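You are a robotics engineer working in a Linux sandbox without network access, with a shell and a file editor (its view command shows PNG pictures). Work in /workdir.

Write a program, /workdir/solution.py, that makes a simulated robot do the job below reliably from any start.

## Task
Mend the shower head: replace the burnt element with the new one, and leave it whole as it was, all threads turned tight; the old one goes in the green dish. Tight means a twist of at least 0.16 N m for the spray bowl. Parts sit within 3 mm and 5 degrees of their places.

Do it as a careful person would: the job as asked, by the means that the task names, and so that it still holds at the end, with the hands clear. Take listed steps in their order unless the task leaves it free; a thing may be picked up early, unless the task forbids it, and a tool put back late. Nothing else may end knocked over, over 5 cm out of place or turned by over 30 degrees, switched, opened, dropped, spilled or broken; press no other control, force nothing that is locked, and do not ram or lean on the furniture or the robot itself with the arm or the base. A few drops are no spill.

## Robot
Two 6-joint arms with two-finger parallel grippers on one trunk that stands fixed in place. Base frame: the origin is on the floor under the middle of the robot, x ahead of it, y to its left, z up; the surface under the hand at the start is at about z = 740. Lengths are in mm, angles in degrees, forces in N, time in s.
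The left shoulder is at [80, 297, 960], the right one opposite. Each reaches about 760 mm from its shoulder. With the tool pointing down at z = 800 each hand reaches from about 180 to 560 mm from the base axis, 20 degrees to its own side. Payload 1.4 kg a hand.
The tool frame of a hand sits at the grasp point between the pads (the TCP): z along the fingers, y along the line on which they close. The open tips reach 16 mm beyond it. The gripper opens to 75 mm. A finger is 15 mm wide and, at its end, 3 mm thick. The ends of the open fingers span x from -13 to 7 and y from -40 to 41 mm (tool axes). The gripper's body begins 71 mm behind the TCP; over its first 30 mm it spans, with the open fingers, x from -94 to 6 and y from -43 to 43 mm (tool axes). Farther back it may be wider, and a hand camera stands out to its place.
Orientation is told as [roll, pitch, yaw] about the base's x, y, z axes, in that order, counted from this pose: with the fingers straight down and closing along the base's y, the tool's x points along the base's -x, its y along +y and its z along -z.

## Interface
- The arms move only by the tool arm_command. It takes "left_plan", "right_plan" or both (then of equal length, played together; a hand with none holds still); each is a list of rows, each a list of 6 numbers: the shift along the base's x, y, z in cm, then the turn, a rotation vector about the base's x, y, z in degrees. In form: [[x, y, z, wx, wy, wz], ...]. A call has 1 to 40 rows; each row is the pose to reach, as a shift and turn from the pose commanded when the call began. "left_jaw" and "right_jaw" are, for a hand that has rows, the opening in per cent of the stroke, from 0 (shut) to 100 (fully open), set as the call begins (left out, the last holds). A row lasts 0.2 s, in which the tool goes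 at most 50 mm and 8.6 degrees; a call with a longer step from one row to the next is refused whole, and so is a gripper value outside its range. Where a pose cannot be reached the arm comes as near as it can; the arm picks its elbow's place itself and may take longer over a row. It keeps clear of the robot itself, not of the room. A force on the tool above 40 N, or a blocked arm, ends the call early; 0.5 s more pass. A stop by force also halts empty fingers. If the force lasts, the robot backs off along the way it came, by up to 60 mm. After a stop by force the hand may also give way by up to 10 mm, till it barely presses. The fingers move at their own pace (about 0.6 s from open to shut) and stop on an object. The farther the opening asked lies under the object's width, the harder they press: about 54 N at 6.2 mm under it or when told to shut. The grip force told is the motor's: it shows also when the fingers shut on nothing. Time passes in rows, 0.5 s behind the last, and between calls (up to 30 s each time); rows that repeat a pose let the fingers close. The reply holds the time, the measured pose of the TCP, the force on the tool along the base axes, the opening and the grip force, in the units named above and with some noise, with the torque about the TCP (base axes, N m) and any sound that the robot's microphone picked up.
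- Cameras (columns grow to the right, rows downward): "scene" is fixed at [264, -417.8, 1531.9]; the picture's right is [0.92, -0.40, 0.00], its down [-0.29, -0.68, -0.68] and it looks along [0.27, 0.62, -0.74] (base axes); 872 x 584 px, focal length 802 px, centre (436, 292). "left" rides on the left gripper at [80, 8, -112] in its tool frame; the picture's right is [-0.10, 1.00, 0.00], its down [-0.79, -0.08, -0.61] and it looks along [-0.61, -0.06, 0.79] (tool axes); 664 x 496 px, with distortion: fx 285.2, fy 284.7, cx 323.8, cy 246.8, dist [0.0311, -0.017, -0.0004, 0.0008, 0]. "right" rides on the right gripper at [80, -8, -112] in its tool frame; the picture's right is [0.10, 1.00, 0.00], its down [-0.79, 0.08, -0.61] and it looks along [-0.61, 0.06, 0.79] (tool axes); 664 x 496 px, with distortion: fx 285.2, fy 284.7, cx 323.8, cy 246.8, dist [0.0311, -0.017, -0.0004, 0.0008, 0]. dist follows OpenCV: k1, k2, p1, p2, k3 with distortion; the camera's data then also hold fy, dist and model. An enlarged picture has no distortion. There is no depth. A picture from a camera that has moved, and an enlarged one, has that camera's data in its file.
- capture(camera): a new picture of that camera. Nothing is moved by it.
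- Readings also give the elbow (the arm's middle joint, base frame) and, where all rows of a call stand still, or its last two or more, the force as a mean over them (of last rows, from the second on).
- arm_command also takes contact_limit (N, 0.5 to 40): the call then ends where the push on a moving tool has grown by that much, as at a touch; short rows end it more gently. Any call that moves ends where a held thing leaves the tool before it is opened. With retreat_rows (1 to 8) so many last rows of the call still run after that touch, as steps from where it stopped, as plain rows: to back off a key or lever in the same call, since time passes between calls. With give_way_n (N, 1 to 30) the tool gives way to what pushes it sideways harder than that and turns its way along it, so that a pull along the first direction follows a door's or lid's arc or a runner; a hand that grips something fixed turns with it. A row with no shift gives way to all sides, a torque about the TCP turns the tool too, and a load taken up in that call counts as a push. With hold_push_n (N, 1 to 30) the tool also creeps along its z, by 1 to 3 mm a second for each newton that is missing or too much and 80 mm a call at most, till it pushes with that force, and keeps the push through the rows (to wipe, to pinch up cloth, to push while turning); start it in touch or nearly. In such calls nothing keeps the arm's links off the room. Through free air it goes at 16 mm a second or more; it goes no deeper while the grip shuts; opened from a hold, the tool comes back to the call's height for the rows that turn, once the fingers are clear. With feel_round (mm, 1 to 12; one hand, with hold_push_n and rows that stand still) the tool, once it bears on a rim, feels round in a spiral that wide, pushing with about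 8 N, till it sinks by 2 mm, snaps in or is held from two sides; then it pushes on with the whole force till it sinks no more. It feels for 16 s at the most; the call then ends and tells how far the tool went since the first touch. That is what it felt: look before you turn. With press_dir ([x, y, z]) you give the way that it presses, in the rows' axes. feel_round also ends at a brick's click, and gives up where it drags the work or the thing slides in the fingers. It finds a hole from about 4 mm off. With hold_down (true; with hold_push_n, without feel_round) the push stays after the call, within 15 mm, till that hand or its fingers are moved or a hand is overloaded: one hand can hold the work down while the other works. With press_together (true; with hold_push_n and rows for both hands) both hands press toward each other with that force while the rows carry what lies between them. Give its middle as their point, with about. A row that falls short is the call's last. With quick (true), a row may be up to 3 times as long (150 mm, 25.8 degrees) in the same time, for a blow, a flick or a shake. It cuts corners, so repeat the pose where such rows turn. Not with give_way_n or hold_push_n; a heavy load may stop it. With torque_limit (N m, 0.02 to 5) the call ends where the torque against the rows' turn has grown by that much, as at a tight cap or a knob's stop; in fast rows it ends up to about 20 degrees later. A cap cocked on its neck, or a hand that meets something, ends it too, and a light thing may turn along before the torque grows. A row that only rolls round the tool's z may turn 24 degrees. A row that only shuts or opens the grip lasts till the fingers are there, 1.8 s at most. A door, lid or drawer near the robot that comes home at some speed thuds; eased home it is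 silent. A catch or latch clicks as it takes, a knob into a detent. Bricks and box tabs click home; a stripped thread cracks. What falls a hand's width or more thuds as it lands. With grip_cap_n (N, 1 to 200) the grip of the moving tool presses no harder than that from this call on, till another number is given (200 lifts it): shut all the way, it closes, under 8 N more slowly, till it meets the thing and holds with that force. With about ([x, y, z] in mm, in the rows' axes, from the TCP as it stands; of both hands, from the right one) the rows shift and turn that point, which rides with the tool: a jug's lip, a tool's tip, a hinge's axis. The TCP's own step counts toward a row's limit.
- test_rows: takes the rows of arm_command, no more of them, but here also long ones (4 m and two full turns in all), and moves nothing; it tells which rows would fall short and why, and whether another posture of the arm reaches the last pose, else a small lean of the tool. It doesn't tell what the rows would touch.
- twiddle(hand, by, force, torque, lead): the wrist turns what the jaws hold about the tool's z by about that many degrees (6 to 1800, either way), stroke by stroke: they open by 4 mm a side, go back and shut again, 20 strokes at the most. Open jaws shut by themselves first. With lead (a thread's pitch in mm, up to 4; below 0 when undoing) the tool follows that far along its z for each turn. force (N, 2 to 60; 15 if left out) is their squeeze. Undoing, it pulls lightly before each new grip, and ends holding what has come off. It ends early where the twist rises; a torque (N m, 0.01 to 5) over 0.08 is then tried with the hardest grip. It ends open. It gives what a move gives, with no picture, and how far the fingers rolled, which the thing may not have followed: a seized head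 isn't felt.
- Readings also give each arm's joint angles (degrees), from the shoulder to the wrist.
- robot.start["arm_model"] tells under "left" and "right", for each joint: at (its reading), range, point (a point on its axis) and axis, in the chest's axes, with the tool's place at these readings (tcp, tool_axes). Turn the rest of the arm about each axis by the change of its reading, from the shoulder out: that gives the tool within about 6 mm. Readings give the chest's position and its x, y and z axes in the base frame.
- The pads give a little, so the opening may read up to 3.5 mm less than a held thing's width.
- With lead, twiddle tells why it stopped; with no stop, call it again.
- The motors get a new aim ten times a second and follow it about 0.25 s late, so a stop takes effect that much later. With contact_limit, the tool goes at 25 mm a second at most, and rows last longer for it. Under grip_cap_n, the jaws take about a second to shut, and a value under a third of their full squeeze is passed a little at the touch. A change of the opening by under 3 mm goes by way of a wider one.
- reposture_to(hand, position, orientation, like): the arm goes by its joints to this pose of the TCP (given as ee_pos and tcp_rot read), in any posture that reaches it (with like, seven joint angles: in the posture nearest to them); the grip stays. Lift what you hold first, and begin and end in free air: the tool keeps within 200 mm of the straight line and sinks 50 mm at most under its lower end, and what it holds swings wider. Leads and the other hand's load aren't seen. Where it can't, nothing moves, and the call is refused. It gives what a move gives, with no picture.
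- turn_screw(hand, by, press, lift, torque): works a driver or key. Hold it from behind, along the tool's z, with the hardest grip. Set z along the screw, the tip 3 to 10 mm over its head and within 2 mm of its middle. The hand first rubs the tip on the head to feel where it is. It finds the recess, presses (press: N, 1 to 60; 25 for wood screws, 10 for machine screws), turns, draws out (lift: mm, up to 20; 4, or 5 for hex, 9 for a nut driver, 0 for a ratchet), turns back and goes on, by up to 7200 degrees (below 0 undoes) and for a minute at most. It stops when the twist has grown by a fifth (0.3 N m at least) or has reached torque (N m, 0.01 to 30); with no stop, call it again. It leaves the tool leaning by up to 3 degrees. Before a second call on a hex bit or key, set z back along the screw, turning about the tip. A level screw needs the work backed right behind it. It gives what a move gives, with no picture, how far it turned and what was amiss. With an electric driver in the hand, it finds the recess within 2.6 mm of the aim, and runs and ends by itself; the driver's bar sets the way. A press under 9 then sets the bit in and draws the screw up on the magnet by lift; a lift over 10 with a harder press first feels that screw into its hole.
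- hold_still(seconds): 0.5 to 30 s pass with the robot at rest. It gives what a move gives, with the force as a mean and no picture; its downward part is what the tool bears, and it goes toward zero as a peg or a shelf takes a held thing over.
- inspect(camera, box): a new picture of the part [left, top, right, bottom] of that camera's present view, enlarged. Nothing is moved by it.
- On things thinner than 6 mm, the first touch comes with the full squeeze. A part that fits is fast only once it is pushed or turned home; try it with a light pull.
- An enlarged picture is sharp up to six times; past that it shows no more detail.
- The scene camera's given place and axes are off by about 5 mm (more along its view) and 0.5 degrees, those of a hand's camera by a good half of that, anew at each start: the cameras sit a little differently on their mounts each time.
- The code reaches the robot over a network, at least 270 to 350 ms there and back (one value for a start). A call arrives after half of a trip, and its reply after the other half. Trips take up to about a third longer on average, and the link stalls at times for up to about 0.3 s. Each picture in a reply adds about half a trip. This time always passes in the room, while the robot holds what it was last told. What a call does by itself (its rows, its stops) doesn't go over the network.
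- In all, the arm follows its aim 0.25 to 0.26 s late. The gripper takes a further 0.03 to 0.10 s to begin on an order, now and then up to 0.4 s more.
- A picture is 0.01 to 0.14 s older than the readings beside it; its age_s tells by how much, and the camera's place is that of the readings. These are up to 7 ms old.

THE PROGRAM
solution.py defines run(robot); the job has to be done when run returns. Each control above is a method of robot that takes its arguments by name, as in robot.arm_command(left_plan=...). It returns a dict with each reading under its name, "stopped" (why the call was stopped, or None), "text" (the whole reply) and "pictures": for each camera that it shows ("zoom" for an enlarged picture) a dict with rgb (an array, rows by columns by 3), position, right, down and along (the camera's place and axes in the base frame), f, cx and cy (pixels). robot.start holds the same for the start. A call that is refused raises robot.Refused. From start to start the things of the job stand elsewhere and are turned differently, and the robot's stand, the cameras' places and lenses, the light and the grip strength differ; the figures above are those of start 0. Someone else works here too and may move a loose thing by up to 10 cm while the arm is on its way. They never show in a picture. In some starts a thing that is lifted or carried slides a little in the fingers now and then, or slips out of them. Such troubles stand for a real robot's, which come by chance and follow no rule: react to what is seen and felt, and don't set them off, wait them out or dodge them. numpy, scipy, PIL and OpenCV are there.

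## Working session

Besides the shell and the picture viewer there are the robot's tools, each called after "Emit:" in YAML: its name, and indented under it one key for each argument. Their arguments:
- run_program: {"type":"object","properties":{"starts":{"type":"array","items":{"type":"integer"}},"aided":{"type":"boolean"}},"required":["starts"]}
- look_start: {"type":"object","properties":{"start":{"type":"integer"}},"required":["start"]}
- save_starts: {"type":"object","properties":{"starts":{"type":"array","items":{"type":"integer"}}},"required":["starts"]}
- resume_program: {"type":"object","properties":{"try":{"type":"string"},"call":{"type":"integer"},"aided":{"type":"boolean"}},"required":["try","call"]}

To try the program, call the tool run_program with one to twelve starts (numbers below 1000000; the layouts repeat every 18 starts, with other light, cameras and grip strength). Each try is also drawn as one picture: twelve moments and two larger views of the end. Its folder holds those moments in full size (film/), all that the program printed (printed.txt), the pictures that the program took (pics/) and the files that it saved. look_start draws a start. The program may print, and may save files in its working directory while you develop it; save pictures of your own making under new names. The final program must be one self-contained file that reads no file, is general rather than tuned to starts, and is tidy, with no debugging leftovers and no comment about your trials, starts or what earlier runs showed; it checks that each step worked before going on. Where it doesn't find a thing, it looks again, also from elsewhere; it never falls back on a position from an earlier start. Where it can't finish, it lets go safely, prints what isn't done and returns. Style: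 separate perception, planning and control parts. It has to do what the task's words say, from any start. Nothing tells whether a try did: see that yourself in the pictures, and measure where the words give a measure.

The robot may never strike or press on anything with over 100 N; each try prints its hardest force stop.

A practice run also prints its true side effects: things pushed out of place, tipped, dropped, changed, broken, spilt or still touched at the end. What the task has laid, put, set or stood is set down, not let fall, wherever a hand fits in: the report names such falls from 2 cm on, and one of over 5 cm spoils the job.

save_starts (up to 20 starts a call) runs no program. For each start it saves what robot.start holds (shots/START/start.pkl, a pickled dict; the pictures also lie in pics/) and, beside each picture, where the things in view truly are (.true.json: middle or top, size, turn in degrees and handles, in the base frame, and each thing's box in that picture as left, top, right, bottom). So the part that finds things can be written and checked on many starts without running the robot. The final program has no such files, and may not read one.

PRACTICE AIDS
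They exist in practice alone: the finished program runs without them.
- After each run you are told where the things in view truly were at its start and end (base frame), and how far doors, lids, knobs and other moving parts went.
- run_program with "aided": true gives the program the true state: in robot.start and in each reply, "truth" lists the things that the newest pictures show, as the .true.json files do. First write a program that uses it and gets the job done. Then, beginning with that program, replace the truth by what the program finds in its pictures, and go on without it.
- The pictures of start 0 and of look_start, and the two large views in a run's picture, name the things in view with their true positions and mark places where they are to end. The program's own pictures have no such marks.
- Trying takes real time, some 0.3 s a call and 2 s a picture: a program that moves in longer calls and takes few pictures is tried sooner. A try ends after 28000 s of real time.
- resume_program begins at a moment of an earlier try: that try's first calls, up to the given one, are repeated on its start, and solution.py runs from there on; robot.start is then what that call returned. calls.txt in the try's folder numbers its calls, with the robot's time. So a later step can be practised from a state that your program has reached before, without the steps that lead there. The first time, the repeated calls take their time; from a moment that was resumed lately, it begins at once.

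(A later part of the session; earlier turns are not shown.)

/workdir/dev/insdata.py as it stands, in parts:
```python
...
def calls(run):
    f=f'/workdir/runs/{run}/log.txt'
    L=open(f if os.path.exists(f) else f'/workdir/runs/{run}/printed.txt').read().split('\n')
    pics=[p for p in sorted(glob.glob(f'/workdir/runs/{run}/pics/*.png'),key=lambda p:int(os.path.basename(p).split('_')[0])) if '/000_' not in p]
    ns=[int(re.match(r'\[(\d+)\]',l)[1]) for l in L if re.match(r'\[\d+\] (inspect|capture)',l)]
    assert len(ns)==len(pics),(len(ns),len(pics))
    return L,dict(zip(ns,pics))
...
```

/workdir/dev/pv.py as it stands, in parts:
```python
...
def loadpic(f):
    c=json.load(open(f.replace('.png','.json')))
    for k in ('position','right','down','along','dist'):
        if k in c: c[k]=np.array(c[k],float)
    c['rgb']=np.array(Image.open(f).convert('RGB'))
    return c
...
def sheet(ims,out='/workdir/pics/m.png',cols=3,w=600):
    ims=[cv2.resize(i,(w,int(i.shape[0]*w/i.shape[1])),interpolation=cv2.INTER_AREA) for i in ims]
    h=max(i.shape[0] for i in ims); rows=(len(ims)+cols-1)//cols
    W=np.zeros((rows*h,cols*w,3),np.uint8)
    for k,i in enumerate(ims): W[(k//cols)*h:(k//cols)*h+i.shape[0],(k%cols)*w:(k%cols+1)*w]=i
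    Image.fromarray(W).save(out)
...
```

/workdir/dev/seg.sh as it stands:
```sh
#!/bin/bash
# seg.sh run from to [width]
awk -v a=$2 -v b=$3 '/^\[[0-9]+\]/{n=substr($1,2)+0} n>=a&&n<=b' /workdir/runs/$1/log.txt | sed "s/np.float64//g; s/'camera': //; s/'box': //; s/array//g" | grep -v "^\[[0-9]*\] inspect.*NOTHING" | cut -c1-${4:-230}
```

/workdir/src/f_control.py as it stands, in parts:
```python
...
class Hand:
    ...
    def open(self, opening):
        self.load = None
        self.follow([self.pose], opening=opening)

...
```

View /workdir/pics/m.png

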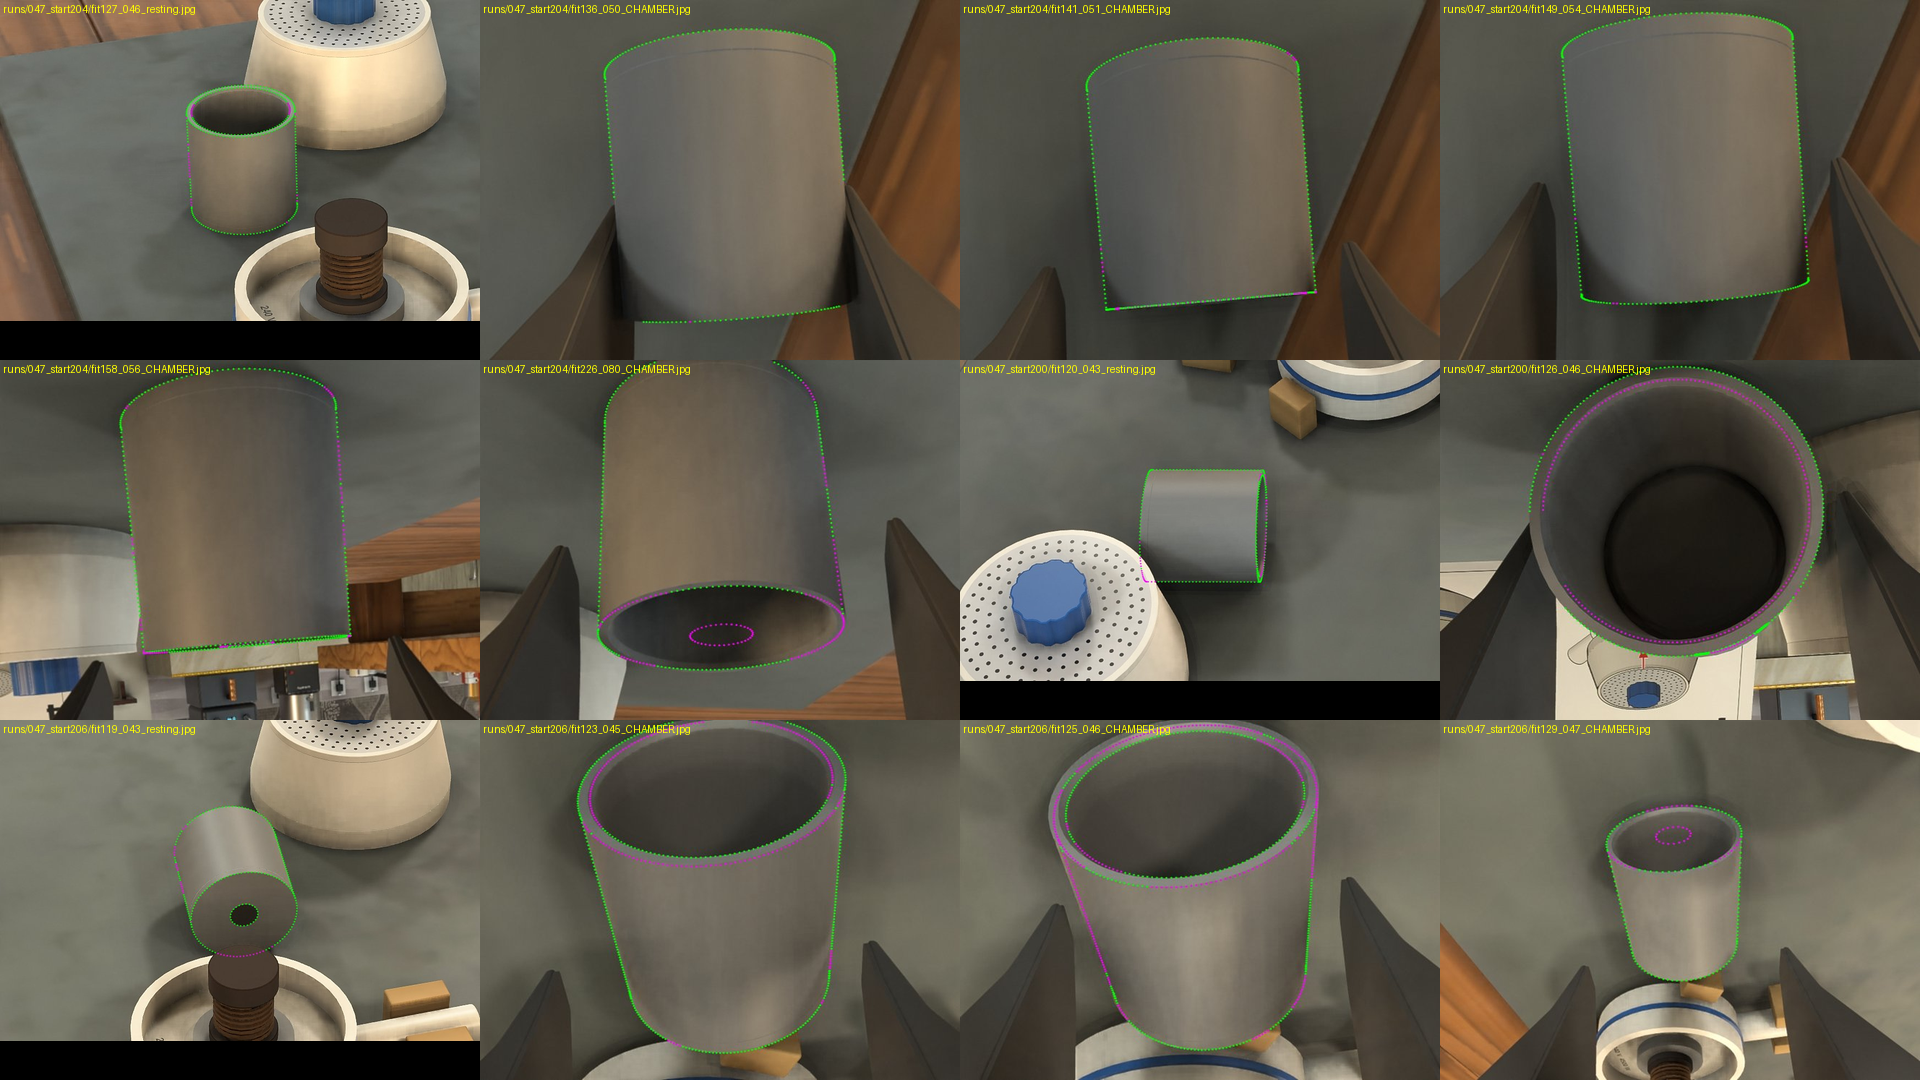

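```bash
cd /workdir && grep -h "other way round" runs/*/log.txt | sort | uniq -c; dev/seg.sh 047_start206 125 160 190 | grep -v "best_grasp" | grep "TRUE\|Troub\|fit" | tail -22;  dev/seg.sh 047_start206 257 306 200 | grep -v best_grasp
```

```text
      6 Trouble: the chamber lies the other way round
      fit CHAMBER p=[556.5 289.  777.7] d=[-0.2 -3.7 -2.6] tilt=[ -5.3 -57.1   0.6] yaw=-129.2 share=0.51 n=293
Trouble: the chamber lies the other way round
      fit CHAMBER p=[551.1 238.9 780.7] d=[-0.4  2.9  1. ] tilt=[ 5.  57.1 -1.4] yaw=-112.5 share=0.72 n=131
      fit CHAMBER p=[551.4 238.5 780.2] d=[ 0.4 -0.4 -0.5] tilt=[ 4.7 57.1 -1.5] yaw=-111.3 share=0.64 n=216
      fit CHAMBER p=[551.7 237.9 780. ] d=[ 0.3 -0.6 -0.2] tilt=[ 5.3 57.  -1.8] yaw=-108.6 share=0.57 n=189
      TRUE [('heating chamber', [555.0, 266.0, 779.0], -5.0, 90)]
      fit CHAMBER p=[522.7 235.7 809. ] d=[ 0.9  1.8 -0.5] tilt=[-15.   55.3  -0.5] yaw=-130.4 share=0.62 n=157
      fit CHAMBER p=[529.4 240.4 780.2] d=[5.5 3.6 1.9] tilt=[-15.2  55.2  -1.1] yaw=-87.2 share=0.64 n=200
      TRUE [('heating chamber', [521.0, 266.0, 779.0], 16.0, 90), ('new element', [560.0, 0.0, 776.0], -105.0, 0), ('spray bowl', [644.0, 364.0, 788.0], 110.0, 0), ('burnt element', [524.0, 
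      fit CHAMBER p=[526.9 236.2 780.6] d=[-2.6 -4.2  0.4] tilt=[-14.8  55.4  -0.3] yaw=-111.0 share=0.91 n=125
      fit CHAMBER p=[526.9 234.7 780.3] d=[ 0.1 -1.5 -0.3] tilt=[-14.6  55.4  -0.6] yaw=-98.1 share=0.88 n=232
      fit CHAMBER p=[527.2 235.1 780.4] d=[0.2 0.4 0.1] tilt=[-14.6  55.4  -0.9] yaw=-90.1 share=0.96 n=254
      TRUE [('heating chamber', [522.0, 266.0, 779.0], 15.0, 90)]
      fit CHAMBER p=[505.  355.2 784.2] d=[ 0.8 -2.6  0.2] tilt=[-0.   0.3 57.3] yaw=8.1 share=0.98 n=176
      fit CHAMBER p=[506.2 362.5 749.5] d=[-3.5 -0.1  1. ] tilt=[ 0.3 -0.7 57.3] yaw=8.5 share=0.63 n=221
      TRUE [('heating chamber', [508.0, 361.0, 780.0], 0.0, 180), ('new element', [560.0, 0.0, 776.0], -105.0, 0), ('spray bowl', [644.0, 364.0, 788.0], 110.0, 0), ('burnt element', [524.0, 
      fit HOUSING p=[527.8 139.1 750.7] d=[ 0.1 -2.5 -1.5] tilt=[-0.5  1.5 57.3] yaw=1.4 share=0.84 n=319
[257] t=698.3 hold left   {'seconds': 0.5} -> p=[522.3, 134.0, 846.4] r=[-0.5, -53.9, 45.9] F=[0.6, -0.2, -1.4] Tz=0.0 w=54.7 g=0.0 
=== checkpoint insert_new at call 257
##### refit_chamber t=698.3 undone=900
[258] t=701.8 arm_ left 11 [-19.6 227.1  -6.9  -9.8  23.3 -37.4] {'left_jaw': 100.0} -> p=[501.3, 361.7, 843.3] r=[1.2, -29.4, 8.0] F=[-3.0, -0.5, 0.8] Tz=0.08 w=74.9 g=0.0 
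[259] inspect {'left', [130, 0, 507, 281]}
      fit CHAMBER p=[506.9 360.3 750.7] d=[ 0.3 -1.4  1.1] tilt=[ 0.  -0.2 57.3] yaw=8.5 share=0.64 n=120
[260] t=705.5 arm_ left 9 [  1.6  -1.9 -25.9  -0.4   0.8  -0.6] {'left_jaw': 100.0} -> p=[500.2, 360.0, 815.9] r=[1.0, -27.5, 7.3] F=[-0.5, 0.5, 1.1] Tz=0.02 w=74.9 g=0.1 
[261] inspect {'left', [219, 107, 425, 260]}
      fit CHAMBER p=[506.9 359.6 749.6] d=[-0.1 -0.4 -1. ] tilt=[ 2.  -0.3 57.3] yaw=8.5 share=0.50 n=167
[262] t=709.1 arm_ left 9 [ 5.1 -1.2  0.9  0.3  1.   0. ] {'left_jaw': 100.0} -> p=[506.2, 357.7, 817.0] r=[1.1, -26.6, 6.8] F=[-0.5, 0.5, 1.1] Tz=0.02 w=74.9 g=0.1 
[263] inspect {'left', [221, 98, 430, 254]}
      fit CHAMBER p=[508.7 359.7 750.3] d=[-0.5  0.4  0.4] tilt=[ 0.3  0.  57.3] yaw=8.5 share=0.47 n=158
[264] t=712.5 arm_ left 8 [ -1.1   1.3 -22.3   0.2   0.5   0.5]  -> p=[503.7, 357.4, 793.6] r=[1.3, -25.9, 6.7] F=[-3.3, -0.2, 0.8] Tz=-0.01 w=74.9 g=0.1 
[265] inspect {'left', [219, 134, 438, 298]}
      fit CHAMBER p=[508.7 360.1 751.1] d=[-0.4  0.5  0.7] tilt=[-1.1  0.4 57.3] yaw=8.5 share=0.61 n=210
[266] t=716.1 arm_ left 9 [-0.2  2.4  2.  -0.2 -1.4  0.4]  -> p=[504.4, 360.8, 796.1] r=[1.2, -27.1, 7.2] F=[-1.4, 0.6, 1.4] Tz=0.01 w=74.9 g=0.1 
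[267] inspect {'left', [213, 129, 434, 294]}
      fit CHAMBER p=[507.6 361.9 751. ] d=[-0.3  1.4  0. ] tilt=[-0.1  0.1 57.3] yaw=8.5 share=0.62 n=208
[268] t=719.2 arm_ left 2 [0. 0. 0. 0. 0. 0.] {'grip_cap_n': 30.0, 'left_jaw': 0.0} -> p=[505.3, 361.4, 796.2] r=[1.1, -27.5, 7.3] F=[1.0, 0.1, 5.1] Tz=0.02 w=52.4 g=26.4 
      TRUE [('heating chamber', [508.0, 361.0, 780.0], 0.0, 180)]
    take ('chamber', 900, None)
[269] t=724.0 arm_ left 19 [  18.4 -221.5  109.4    0.    -0.    -7.1]  -> p=[527.0, 138.4, 905.8] r=[0.7, -28.1, 0.0] F=[-3.1, 2.2, -0.6] Tz=0.01 w=52.3 g=27.5 
[270] inspect {'left', [214, 127, 436, 293]}
      fit CHAMBER p=[530.4 138.4 869.6] d=[ 0.7 -0.3  8.7] tilt=[-3.9  0.  57.2] yaw=1.0 share=0.33 n=81
[271] inspect {'left', [173, 96, 477, 324]}
      fit CHAMBER p=[530.6 138.1 844.9] d=[  0.8  -0.7 -16. ] tilt=[-0.3  0.8 57.3] yaw=1.0 share=0.57 n=117
      fit CHAMBER p=[531.4 138.4 844.5] d=[ -5.1  -0.5 -16.7] tilt=[-1.7  0.1 57.3] yaw=1.0 share=0.64 n=129
      fit CHAMBER p=[530.6 138.1 844.9] d=[  7.4  -0.6 -16.8] tilt=[-0.3  0.8 57.3] yaw=1.2 share=0.58 n=118
      fit CHAMBER p=[532.6 138.4 844. ] d=[-10.3  -0.5 -18.7] tilt=[-4.2  0.1 57.1] yaw=0.9 share=0.56 n=114
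      fit CHAMBER p=[528.7 138.5 879.8] d=[11.9 -0.2 16.1] tilt=[11.5 -0.5 56.1] yaw=1.1 share=0.64 n=112
[272] inspect {'left', [160, 0, 476, 236]}
      fit HOUSING p=[530.1 141.8 751.5] d=[ 4.1  1.7 -0.9] tilt=[-1.6 -0.4 57.3] yaw=1.9 share=0.78 n=292
      TRUE [('heating chamber', [528.0, 137.0, 874.0], -10.0, 179), ('shower housing', [558.0, 140.0, 774.0], -90.0, 0)]
    see_in_housing ('chamber', ([  2. ,  -2.6, 128.3]), ([13. , -0.5]), -0.9, None)
[273] t=731.4 arm_ left 11 [ -7.9   2.5 -37.   -0.1 -13.1  -0. ]  -> p=[531.3, 141.3, 885.5] r=[0.6, -45.3, 1.3] F=[-3.3, 0.4, 13.1] Tz=0.03 w=52.3 g=27.1 
[274] inspect {'left', [214, 162, 439, 330]}
      fit CHAMBER p=[531.8 134.8 867.5] d=[-8.6 -6.5  6.4] tilt=[-7.6 -0.2 56.8] yaw=2.6 share=0.51 n=156
[275] inspect {'left', [173, 131, 481, 362]}
      fit CHAMBER p=[533.5 140.7 834.8] d=[ -7.4  -0.5 -26.2] tilt=[ 6.1 -0.1 57. ] yaw=2.6 share=0.83 n=135
      fit CHAMBER p=[535.8 140.6 840. ] d=[ -8.4  -0.8 -21.8] tilt=[-4.8  0.1 57.1] yaw=2.6 share=0.47 n=76
      fit CHAMBER p=[521.5 149.6 864.2] d=[-16.    8.5   3.3] tilt=[ 1.9  2.  57.2] yaw=2.6 share=0.34 n=56
      fit CHAMBER p=[538.  140.4 837.7] d=[ -9.3  -1.  -25.5] tilt=[-13.2  -0.1  55.8] yaw=2.7 share=0.35 n=54
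      fit CHAMBER p=[539.3 147.3 884.5] d=[ 5.2  6.3 23.3] tilt=[ 9.9  1.2 56.4] yaw=2.5 share=0.52 n=103
[276] inspect {'left', [166, 0, 458, 218]}
      fit HOUSING p=[524.2 140.2 747.3] d=[-1.7 -0.6 -4.1] tilt=[ 0.5  0.  57.3] yaw=1.9 share=0.96 n=295
      TRUE [('heating chamber', [536.0, 140.0, 860.0], -8.0, 179), ('shower housing', [558.0, 140.0, 774.0], -90.0, 0)]
    see_in_housing ('chamber', ([ 8.5,  0.2, 87.6]), ([ 5.6, -0.3]), 0.7, None)
[277] t=738.4 arm_ left 10 [-13.8  -0.2   3.9  -0.   -5.5   0. ]  -> p=[512.5, 141.4, 885.9] r=[0.2, -49.5, 1.5] F=[-3.2, 0.4, 11.5] Tz=0.02 w=52.3 g=27.1 
FORCED DROP chamber row 10 of 11 [517.9 140.8 835.2]
[278] t=740.5 arm_ left 2 [0. 0. 0. 0. 0. 0.] {'left_jaw': 79.06666666666666} -> p=[504.5, 142.2, 874.2] r=[1.1, -47.0, 0.3] F=[-3.3, 1.9, 0.0] Tz=-0.01 w=59.1 g=0.1 
[279] t=742.3 arm_ left 2 [0. 0. 0. 0. 0. 0.] {'grip_cap_n': 15.0, 'left_jaw': 0.0} -> p=[504.6, 143.3, 874.0] r=[0.9, -46.9, 0.5] F=[0.4, -0.5, 2.2] Tz=0.03 w=52.3 g=12.8 
[280] inspect {'left', [211, 112, 434, 279]}
      fit CHAMBER p=[519.4 143.7 829.8] d=[11.5  0.6  6.6] tilt=[-0.4  0.  57.3] yaw=2.0 share=0.79 n=214
[281] inspect {'left', [185, 0, 437, 188]}
      fit HOUSING p=[527.6 141.3 749.9] d=[2.2 1.1 2.6] tilt=[-0.4 -0.1 57.3] yaw=1.9 share=0.92 n=637
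      TRUE [('heating chamber', [518.0, 142.0, 860.0], -9.0, 180), ('shower housing', [558.0, 140.0, 774.0], -90.0, 0)]
    see_in_housing ('chamber', ([-7.6,  2.7, 80. ]), ([-0. ,  0.1]), 0.1, None)
[282] t=747.3 arm_ left 10 [ 7.7 -2.4 12.   0.   0.   0. ]  -> p=[508.2, 142.0, 882.8] r=[1.6, -45.6, 0.0] F=[-2.2, 1.0, 0.2] Tz=-0.02 w=52.3 g=12.9 
[283] inspect {'left', [220, 132, 431, 290]}
      fit CHAMBER p=[521.8 142.6 838.4] d=[-0. -0.  0.] tilt=[ 1.2 -0.4 57.3] yaw=2.0 share=0.81 n=234
[284] inspect {'left', [188, 0, 439, 187]}
      fit HOUSING p=[527.6 141.5 750.3] d=[0.8 0.3 0.5] tilt=[-0.1  0.  57.3] yaw=1.9 share=0.92 n=599
      TRUE [('heating chamber', [521.0, 141.0, 868.0], -9.0, 179), ('shower housing', [558.0, 140.0, 774.0], -90.0, 0)]
    see_in_housing ('chamber', ([-5.6,  1.2, 88.1]), ([ 1.3, -0.4]), 0.1, None)
[285] t=752.1 arm_ left 9 [ 5.6 -1.1  3.9  0.   0.   0. ]  -> p=[513.8, 140.8, 887.2] r=[1.4, -45.8, 0.2] F=[-2.0, 0.2, 1.0] Tz=0.03 w=52.3 g=12.1 
[286] inspect {'left', [220, 132, 431, 290]}
      fit CHAMBER p=[527.1 141.4 842.9] d=[0. 0. 0.] tilt=[ 1.2 -0.2 57.3] yaw=2.1 share=0.81 n=234
[287] inspect {'left', [186, 0, 444, 192]}
      fit HOUSING p=[527.3 141.8 750.1] d=[-0.1  0.3 -0.1] tilt=[-0.1 -0.  57.3] yaw=1.9 share=0.91 n=501
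      TRUE [('heating chamber', [526.0, 139.0, 873.0], -9.0, 179), ('shower housing', [558.0, 140.0, 774.0], -90.0, 0)]
    see_in_housing ('chamber', ([-0.1, -0.4, 92.8]), ([ 1.2, -0.3]), 0.2, None)
[288] inspect {'left', [220, 133, 431, 290]}
      fit CHAMBER p=[527.1 141.4 842.7] d=[-0.  0.  0.] tilt=[ 1.3 -0.2 57.3] yaw=2.1 share=0.82 n=235
[289] inspect {'left', [187, 0, 444, 192]}
      fit HOUSING p=[527.1 141.7 750.1] d=[-0.  -0.1  0. ] tilt=[-0.   0.  57.3] yaw=1.9 share=0.91 n=500
      TRUE [('heating chamber', [527.0, 139.0, 873.0], -9.0, 179), ('shower housing', [558.0, 140.0, 774.0], -90.0, 0)]
    see_in_housing ('chamber', ([-0. , -0.3, 92.6]), ([ 1.3, -0.3]), 0.2, None)
[290] t=759.7 arm_ left 13 [  0.    0.3 -49.6   0.    0.    0. ]  -> p=[541.3, 135.5, 865.2] r=[-1.7, -54.0, 4.0] F=[1.4, 0.8, 10.4] Tz=0.0 w=52.3 g=13.3 
[291] inspect {'left', [220, 133, 431, 290]}
      fit CHAMBER p=[551.3 134.2 831.8] d=[-9.9 -1.1  8.7] tilt=[-7.2  3.7 56.7] yaw=3.7 share=0.36 n=60
[292] inspect {'left', [181, 103, 470, 320]}
      fit CHAMBER p=[571.8 138.9 846.6] d=[10.3  3.7 23.5] tilt=[-14.9   0.8  55.3] yaw=4.0 share=0.38 n=80
      fit CHAMBER p=[552.6 135.4 839.7] d=[-15.3  -0.1  13.8] tilt=[-20.9   0.2  53.4] yaw=4.3 share=0.38 n=71
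      fit CHAMBER p=[544.6 134.  825.3] d=[-10.1  -0.8   4. ] tilt=[16.9  2.8 54.7] yaw=2.9 share=0.74 n=247
      fit CHAMBER p=[585.2 134.4 832.3] d=[11.5 -1.6  2.5] tilt=[-28.2   2.7  49.8] yaw=4.7 share=0.30 n=56
      fit CHAMBER p=[544.7 134.  825.4] d=[-3.1 -0.5  4.5] tilt=[17.1  2.9 54.6] yaw=2.9 share=0.79 n=263
[293] inspect {'left', [159, 0, 504, 258]}
      fit HOUSING p=[523.  139.2 746.6] d=[-4.1 -2.6 -3.5] tilt=[ 0.7 -0.1 57.3] yaw=1.9 share=0.97 n=353
      TRUE [('heating chamber', [554.0, 136.0, 858.0], -10.0, 163), ('shower housing', [558.0, 140.0, 774.0], -90.0, 0)]
    see_in_housing ('chamber', ([20.6, -5.8, 79. ]), ([16.6,  2.4]), 0.9, None)
[294] t=767.5 arm_ left 14 [-32.1   3.1 -38.6   3.1 -16.7  -0. ]  -> p=[514.0, 132.2, 852.1] r=[-8.4, -75.0, 11.4] F=[-1.7, 1.6, 16.9] Tz=-0.02 w=53.3 g=16.4 
[295] inspect {'left', [216, 132, 433, 294]}
      fit CHAMBER p=[530.5 132.1 814.2] d=[-1.3  1.  -1.8] tilt=[-4.1  2.3 57.1] yaw=4.3 share=0.46 n=210
[296] inspect {'left', [176, 102, 473, 324]}
      fit CHAMBER p=[514.4 127.4 812.5] d=[-17.5  -3.7  -3.6] tilt=[-4.1  1.5 57.1] yaw=4.3 share=0.44 n=170
      fit CHAMBER p=[541.7 130.8 830.2] d=[ 4.  -0.7 12. ] tilt=[-8.9  3.3 56.5] yaw=4.5 share=0.38 n=124
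      fit CHAMBER p=[528.8 131.6 822.6] d=[3.  0.9 7.7] tilt=[ 1.7  1.6 57.3] yaw=3.9 share=0.39 n=131
      fit CHAMBER p=[552.4 133.8 853. ] d=[ 9.3  1.8 31.6] tilt=[-33.7  -0.2  46.3] yaw=6.5 share=0.44 n=64
      fit CHAMBER p=[511.  128.8 814.4] d=[-8.6 -1.5 -0.4] tilt=[13.1  3.5 55.7] yaw=3.3 share=0.33 n=127
[297] inspect {'left', [162, 0, 507, 258]}
      fit HOUSING p=[523.9 140.2 742.3] d=[-0.5  1.2 -4.1] tilt=[ 0.6 -0.4 57.3] yaw=1.9 share=0.92 n=586
      TRUE [('heating chamber', [530.0, 133.0, 860.0], -11.0, 179), ('shower housing', [558.0, 140.0, 774.0], -90.0, 0)]
    see_in_housing ('chamber', ([ 5.7, -7.8, 72.1]), ([-4.7,  2.9]), 2.4, None)
[298] t=774.4 arm_ left 10 [ -2.7   5.7 -27.8   2.8   4.8   0. ]  -> p=[521.0, 134.9, 833.0] r=[-0.1, -73.5, 4.4] F=[-6.9, 0.8, 22.5] Tz=0.1 w=52.7 g=13.9 
[299] inspect {'left', [216, 129, 435, 292]}
      fit CHAMBER p=[539.3 134.6 804.4] d=[ 2.8 -1.5  9.3] tilt=[-7.3  1.  56.8] yaw=5.3 share=0.57 n=247
[300] inspect {'left', [175, 98, 476, 323]}
      fit CHAMBER p=[530.9 132.9 803.5] d=[-6.3 -3.1  7.9] tilt=[-7.4  0.7 56.8] yaw=5.3 share=0.62 n=205
      fit CHAMBER p=[557.6 136.4 786.2] d=[ 14.2  -0.1 -11.3] tilt=[-3.2 -0.1 57.2] yaw=5.4 share=0.40 n=71
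      fit CHAMBER p=[535.4 135.7 818.9] d=[ 4.5  0.3 24.1] tilt=[ 1.5  0.8 57.3] yaw=5.0 share=0.52 n=162
      fit CHAMBER p=[560.6 135.6 777. ] d=[ 11.5  -1.4 -23.5] tilt=[-16.9   1.6  54.7] yaw=5.7 share=0.40 n=85
      fit CHAMBER p=[531.2 135.8 819.2] d=[ 6.8  0.9 24.1] tilt=[ 6.4  0.7 56.9] yaw=4.8 share=0.33 n=97
[301] inspect {'left', [156, 0, 499, 256]}
      fit HOUSING p=[523.1 143.1 739.7] d=[-2.1  3.7 -2.7] tilt=[ 0.4 -0.2 57.3] yaw=1.9 share=0.70 n=277
      TRUE [('heating chamber', [539.0, 133.0, 860.0], -8.0, 179), ('shower housing', [558.0, 140.0, 774.0], -90.0, 0)]
    see_in_housing ('chamber', ([  7.1, -10.1,  63.9]), ([-7.8,  1.2]), 3.4, None)
[302] t=781.6 arm_ left 9 [ -4.1   9.6 -20.9   1.1   8.1  -0. ]  -> p=[514.3, 140.8, 791.9] r=[3.1, -61.7, 0.0] F=[-1.3, 0.4, 3.2] Tz=-0.04 w=46.7 g=11.8 ['heard: pop, thud', 'stopped in row 9 (left h
[303] inspect {'left', [208, 146, 435, 315]}
      fit CHAMBER p=[511.8 132.  755.2] d=[-6.1 -6.9 -5.6] tilt=[ 3.6  1.7 57.2] yaw=3.6 share=0.39 n=94
[304] inspect {'left', [166, 114, 477, 346]}
      fit CHAMBER p=[515.2 155.2 777. ] d=[-2.6 16.4 16.2] tilt=[-3.5  1.  57.2] yaw=3.6 share=0.64 n=198
      fit CHAMBER p=[524.5 146.9 777.2] d=[ 1.6  7.8 16.7] tilt=[-4.2  2.4 57.1] yaw=3.6 share=0.53 n=62
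      fit CHAMBER p=[517.8 133.5 777.4] d=[ 4.7 -5.1 15.4] tilt=[ 7.9  1.4 56.7] yaw=3.6 share=0.25 n=72
      fit CHAMBER p=[533.9 135.2 748.3] d=[  6.1  -4.2 -12.8] tilt=[-10.4  -0.8  56.3] yaw=3.7 share=0.34 n=52
      fit CHAMBER p=[495.5 133.3 782.9] d=[-13.1  -5.1  18.9] tilt=[19.5 -4.6 53.7] yaw=3.3 share=0.27 n=74
[305] inspect {'left', [183, 96, 470, 311]}
      fit HOUSING p=[525.8 141.7 741.1] d=[ 2.  -1.   1.4] tilt=[ 0.  -0.6 57.3] yaw=1.9 share=0.20 n=66
Trouble: the housing can't be made out
[306] t=788.8 arm_ left 12 [ 0.  0. 66.  0.  0.  0.]  -> p=[505.8, 144.5, 843.9] r=[4.8, -58.8, -1.7] F=[-0.5, 0.0, -5.4] Tz=0.05 w=46.6 g=10.3 
```

```bash
cd /workdir && dev/seg.sh 047_start208 106 137 260
```

```text
[106] inspect {'left', [207, 129, 430, 295]}
      fit CHAMBER p=[475.7 192.7 777.6] d=[0.2 0.1 0.2] tilt=[ 0.1 -0.  57.3] yaw=-0.6 share=0.93 n=316
[107] t=300.5 arm_ left 2 [0. 0. 0. 0. 0. 0.] {'grip_cap_n': 30.0, 'left_jaw': 0.0} -> p=[473.1, 193.1, 821.8] r=[-2.0, -27.4, -13.8] F=[0.7, -0.7, 5.8] Tz=0.0 w=53.1 g=26.8 
      TRUE [('heating chamber', [475.0, 190.0, 810.0], -89.0, 0)]
    take ('chamber', 900, None)
[108] t=303.7 arm_ left 12 [ 0.  0. 66.  0.  0.  0.]  -> p=[473.2, 192.2, 884.6] r=[-2.1, -27.4, -13.8] F=[-0.8, -0.3, -2.6] Tz=-0.04 w=53.1 g=26.6 
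[109] t=308.2 arm_ left 19 [-18.1 218.8 -60.4   0.1   0.   30.5]  -> p=[466.5, 371.5, 842.6] r=[-1.7, -27.4, 11.0] F=[-1.0, 0.0, -1.1] Tz=0.01 w=23.3 g=0.1 ['stopped in row 17 (left hand): the held thing left the tool; the commanded pose is now the measured on
Trouble: the chamber slipped out of the fingers
[110] t=310.8 arm_ left 9 [-35.2  -4.9 105.3   0.    0.    0. ]  -> p=[431.0, 365.9, 946.5] r=[-1.7, -26.9, 11.3] F=[-0.5, 0.2, -1.6] Tz=-0.02 w=0.8 g=0.1 
[111] t=314.1 arm_ left 12 [-266.   134.1   13.5  -11.8   19.3   48.6] {'left_jaw': 100.0} -> p=[166.9, 500.9, 961.5] r=[-0.5, -5.1, 60.1] F=[1.1, 2.3, -0.1] Tz=0.04 w=75.1 g=0.1 
[112] capture {'scene'}
[113] inspect {'scene', [342, 355, 566, 505]}
      resting CHAMBER at [466.2 167.2 752. ] p=[458.  173.8 782. ] tilt=[-1.1 37.3 43.5] share=0.41 n=100
[114] inspect {'scene', [402, 379, 635, 535]}
      resting CHAMBER at [392.2 187.8 752. ] p=[365.3 220.1 779. ] tilt=[57.3  0.1  2.2] share=0.54 n=173
[115] inspect {'scene', [458, 242, 644, 367]}
      resting CHAMBER at [393.1 -77.7 752. ] p=[365.9 -70.2 769.5] tilt=[57.3  0.1  2.2] share=0.56 n=175
[116] inspect {'scene', [394, 402, 634, 563]}
      resting CHAMBER at [391.2 222.1 752. ] p=[365.3 220.7 779.6] tilt=[57.3  0.1  2.2] share=0.55 n=171
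[117] inspect {'scene', [323, 343, 558, 500]}
      resting CHAMBER at [475.2 191.7 788. ] p=[490.4 197.4 787.2] tilt=[-14.4  36.   42.2] share=0.40 n=92
[118] t=352.2 arm_ left 13 [ 282.5 -162.9    1.7    3.2   -4.   -54.4]  -> p=[446.6, 336.8, 965.5] r=[0.3, -10.4, 4.7] F=[-3.8, -0.1, -1.6] Tz=-0.03 w=75.1 g=0.0 
[119] capture {'left'}
[120] inspect {'left', [84, 231, 214, 328]}
      resting CHAMBER at [733.4  46.1 752. ] p=[681.1  48.1 767.6] tilt=[40.7  0.1 40.3] share=0.44 n=126
[121] inspect {'left', [55, 27, 280, 195]}
      resting CHAMBER at [462.1 191.  752. ] p=[457.  199.5 834.2] tilt=[ 31.3 -12.4 -46.4] share=0.30 n=92
[122] inspect {'left', [96, 225, 229, 324]}
      resting CHAMBER at [721.2  74.5 752. ] p=[689.3  96.6 823.3] tilt=[ 32.9 -27.7 -37.8] share=0.56 n=123
[123] inspect {'left', [285, 163, 444, 281]}
      resting CHAMBER at [615.2 396.  752. ] p=[585.4 387.1 805.7] tilt=[ 39.5   2.8 -41.4] share=0.49 n=131
[124] inspect {'left', [41, 53, 279, 231]}
      resting CHAMBER at [475.2 191.7 788. ] p=[475.2 198.5 784.5] tilt=[-16.6  19.9  51.1] share=0.40 n=70
[125] t=382.9 arm_ left 13 [-282.1  163.2   -5.2   -3.2    4.4   55.2] {'left_jaw': 100.0} -> p=[164.9, 499.9, 959.0] r=[0.4, -4.6, 60.9] F=[1.4, 3.0, 0.4] Tz=0.03 w=75.1 g=0.1 
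[126] t=387.5 arm_ left 18 [ 269.1 -355.     1.6    3.3  -10.9  -83.2]  -> p=[432.4, 145.7, 960.7] r=[-0.6, -15.2, -23.4] F=[-3.6, 1.8, -1.3] Tz=-0.01 w=75.1 g=0.0 
[127] capture {'left'}
[128] inspect {'left', [300, 215, 427, 310]}
      resting CHAMBER at [729.3  63.8 752. ] p=[751.7  59.4 762.9] tilt=[-47.1  11.6  30.5] share=0.66 n=117
[129] inspect {'left', [297, 204, 430, 303]}
      resting CHAMBER at [702.4  74.9 752. ] p=[705.5  70.9 792.5] tilt=[ 46.5 -18.3 -28. ] share=0.55 n=137
[130] inspect {'left', [259, 0, 501, 181]}
      resting CHAMBER at [465.4 189.8 752. ] p=[451.6 183.2 834.5] tilt=[ 26.5 -12.6 -49.2] share=0.32 n=94
[131] inspect {'left', [92, 102, 279, 242]}
      resting CHAMBER at [447.9 -41.  752. ] p=[431.  -43.3 821.3] tilt=[ -2.6  39.  -41.9] share=0.48 n=78
[132] inspect {'left', [264, 15, 521, 208]}
      resting CHAMBER at [475.2 191.7 788. ] p=[457.6 174.9 795.5] tilt=[-24.1  11.   50.8] share=0.46 n=84
      TRUE [('heating chamber', [423.0, 322.0, 779.0], -100.0, 90)]
    hunt ('chamber', ([711.6,  70.9, 789.8]), ([-47.1,  11.6,  30.5]), None)
    best_grasp ('left', 'chamber', (Grasp(yaw=20, lean=54.0, hold=None, aside=0.0), (-96.10307534767344)))
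    best_grasp ('left', 'chamber', (Grasp(yaw=180, lean=-45, hold=38, aside=0.0), (-154.48089042733204)))
    best_grasp ('right', 'chamber', (Grasp(yaw=180, lean=-45, hold=38, aside=0.0), (-217.88631092406047)))
[133] t=420.9 arm_ left 27 [ 271.1  -70.3 -107.3   17.8  -28.7 -153.7] {'left_jaw': 100.0} -> p=[630.1, 91.2, 880.2] r=[19.1, 1.4, -139.6] F=[3.0, -1.3, -0.4] Tz=0.01 w=75.1 g=0.1 ['left hand out of reach, approached as far as the arm can: row 19 (row 19: join
Trouble: the left hand didn't get to its goal (out of reach)
[134] t=422.0 arm_ left 9 [-16.1  16.4 111.1   0.    0.    0. ]  -> p=[632.8, 89.5, 895.1] r=[20.5, 2.2, -139.9] F=[0.9, -0.7, -0.5] Tz=0.05 w=75.1 g=0.0 ['left hand out of reach, approached as far as the arm can: row 1 (row 1: joint 6 at its end (1 is at the 
[135] t=429.1 arm_ left 31 [-467.8  410.5   64.9   28.7  -10.9 -158. ] {'left_jaw': 100.0} -> p=[160.7, 502.4, 956.3] r=[-0.4, -5.8, 59.2] F=[0.9, 2.3, 1.1] Tz=-0.01 w=75.1 g=0.0 
    best_grasp ('left', 'chamber', (Grasp(yaw=20, lean=54.0, hold=None, aside=0.0), (-96.10307534767344)))
    best_grasp ('left', 'chamber', (Grasp(yaw=180, lean=-45, hold=38, aside=0.0), (-154.48089042733204)))
    best_grasp ('right', 'chamber', (Grasp(yaw=180, lean=-45, hold=38, aside=0.0), (-217.88631092406047)))
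[136] t=435.6 arm_ left 39 [ 542.5 -427.2 -103.1  -18.2   13.7  117.9] {'left_jaw': 100.0} -> p=[623.7, 320.8, 888.8] r=[12.5, 0.7, -117.8] F=[-0.2, 0.0, 0.4] Tz=0.03 w=75.1 g=0.0 ['left hand out of reach, approached as far as the arm can: row 27 (row 27: join
Trouble: the left hand didn't get to its goal (out of reach)
[137] t=437.1 arm_ left 9 [-13.8   6.3 113.3   0.    0.    0. ]  -> p=[624.5, 321.0, 929.4] r=[12.9, 1.0, -118.0] F=[2.0, 0.3, -0.4] Tz=0.04 w=75.1 g=0.1 ['left hand out of reach, approached as far as the arm can: row 3 (row 3: joint 4, 6 at its end (1 is at t
```

```bash
cd /workdir && cat dev/pv.py; cat dev/t_hunt.py; cat > /tmp/v.py <<'E'
exec(open('/workdir/dev/insdata.py').read().split("if __name__")[0])
L,P=calls('047_start208')
sheet([loadpic(P[n])['rgb'] for n in (112,119,127,128)],cols=2,w=872)
E
python /tmp/v.py
```

```text
import json, pickle, glob, time, sys, os
from PIL import Image
for _f in ('a_geometry','b_models','b_parts','c_view','d_find'): exec(open(f'/workdir/src/{_f}.py').read())
np.set_printoptions(precision=2,suppress=True,linewidth=170)
def loadpic(f):
    c=json.load(open(f.replace('.png','.json')))
    for k in ('position','right','down','along','dist'):
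        if k in c: c[k]=np.array(c[k],float)
    c['rgb']=np.array(Image.open(f).convert('RGB'))
    return c
def overlay(view,items,others=(),im=None):
    im=view.rgb.copy() if im is None else im
    for shape,pose in items:
        p,px,n,sg=visible_edges(view,shape,pose,others)
        if not len(p): continue
        o,c=nearest_edges(view,px,n,sg,2.5)
        for u,oo,cc in zip(px,o,c):
            cv2.circle(im,tuple(np.round(u*16).astype(int).tolist()),14,(0,255,0) if abs(oo)<1.2 and cc>.05 else (255,0,255),-1,cv2.LINE_AA,4)
    return im
def sheet(ims,out='/workdir/pics/m.png',cols=3,w=600):
    ims=[cv2.resize(i,(w,int(i.shape[0]*w/i.shape[1])),interpolation=cv2.INTER_AREA) for i in ims]
    h=max(i.shape[0] for i in ims); rows=(len(ims)+cols-1)//cols
    W=np.zeros((rows*h,cols*w,3),np.uint8)
    for k,i in enumerate(ims): W[(k//cols)*h:(k//cols)*h+i.shape[0],(k%cols)*w:(k%cols+1)*w]=i
    Image.fromarray(W).save(out)
def tool_of(r,h='left'):
    return Pose(r[h+'_ee_pos'],Rotation.from_euler('xyz',r[h+'_tcp_rot'],degrees=True).as_matrix()@FINGERS_DOWN)
def shot(k): return pickle.load(open(f'/workdir/shots/{k}/start.pkl','rb'))
def logof(run):
    return {e[0]:e for e in pickle.load(open(f'/workdir/runs/{run}/log.pkl','rb'))}
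exec(open('/workdir/dev/insdata.py').read().split("if __name__")[0])
if len(sys.argv)>1: exec(open('/tmp/src_036/d_find.py').read())
for run in sorted(os.listdir('runs')):
    if not run.startswith(('032','034')): continue
    try: L,P=calls(run)
    except Exception: continue
    n=0; step=''; pic=None; T={}
    for l in L:
        m=re.match(r'\[(\d+)\] (.*)',l)
        if m: n=int(m[1])
        if l.startswith('#####'): step=l.split()[1]
        if 'TRUE' in l and pic is None:
            for nm,c,y,t in eval(l.split('TRUE')[1]): T[nm]=np.array(c)
        if m and 'capture' in l and 'scene' in l and step=='discard_burnt' and pic is None: pic=P[n]
    if not pic: continue
    v=View(loadpic(pic)); h=T['shower housing']-[32,0,0]
    spots=[np.array([h[0]+x,h[1]+y,752.]) for x in range(-180,181,60) for y in range(-360,361,60)]
    out=[]
    for nm,sh,col in (('spray bowl',BOWL,is_blue),('heating chamber',CHAMBER,is_dull),('new element',ELEMENT,is_red),('burnt element',ELEMENT,is_dull)):
        if nm not in T: continue
        S=likely_spots(v,sh,col,spots)
        d=[np.linalg.norm((s-T[nm])[:2]) for s in S]
        k=next((i for i,x in enumerate(d) if x<35),None)
        out.append((nm[:5],k,None if k is None else round(d[k]),len(S)))
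    print(run,out,flush=True)
```

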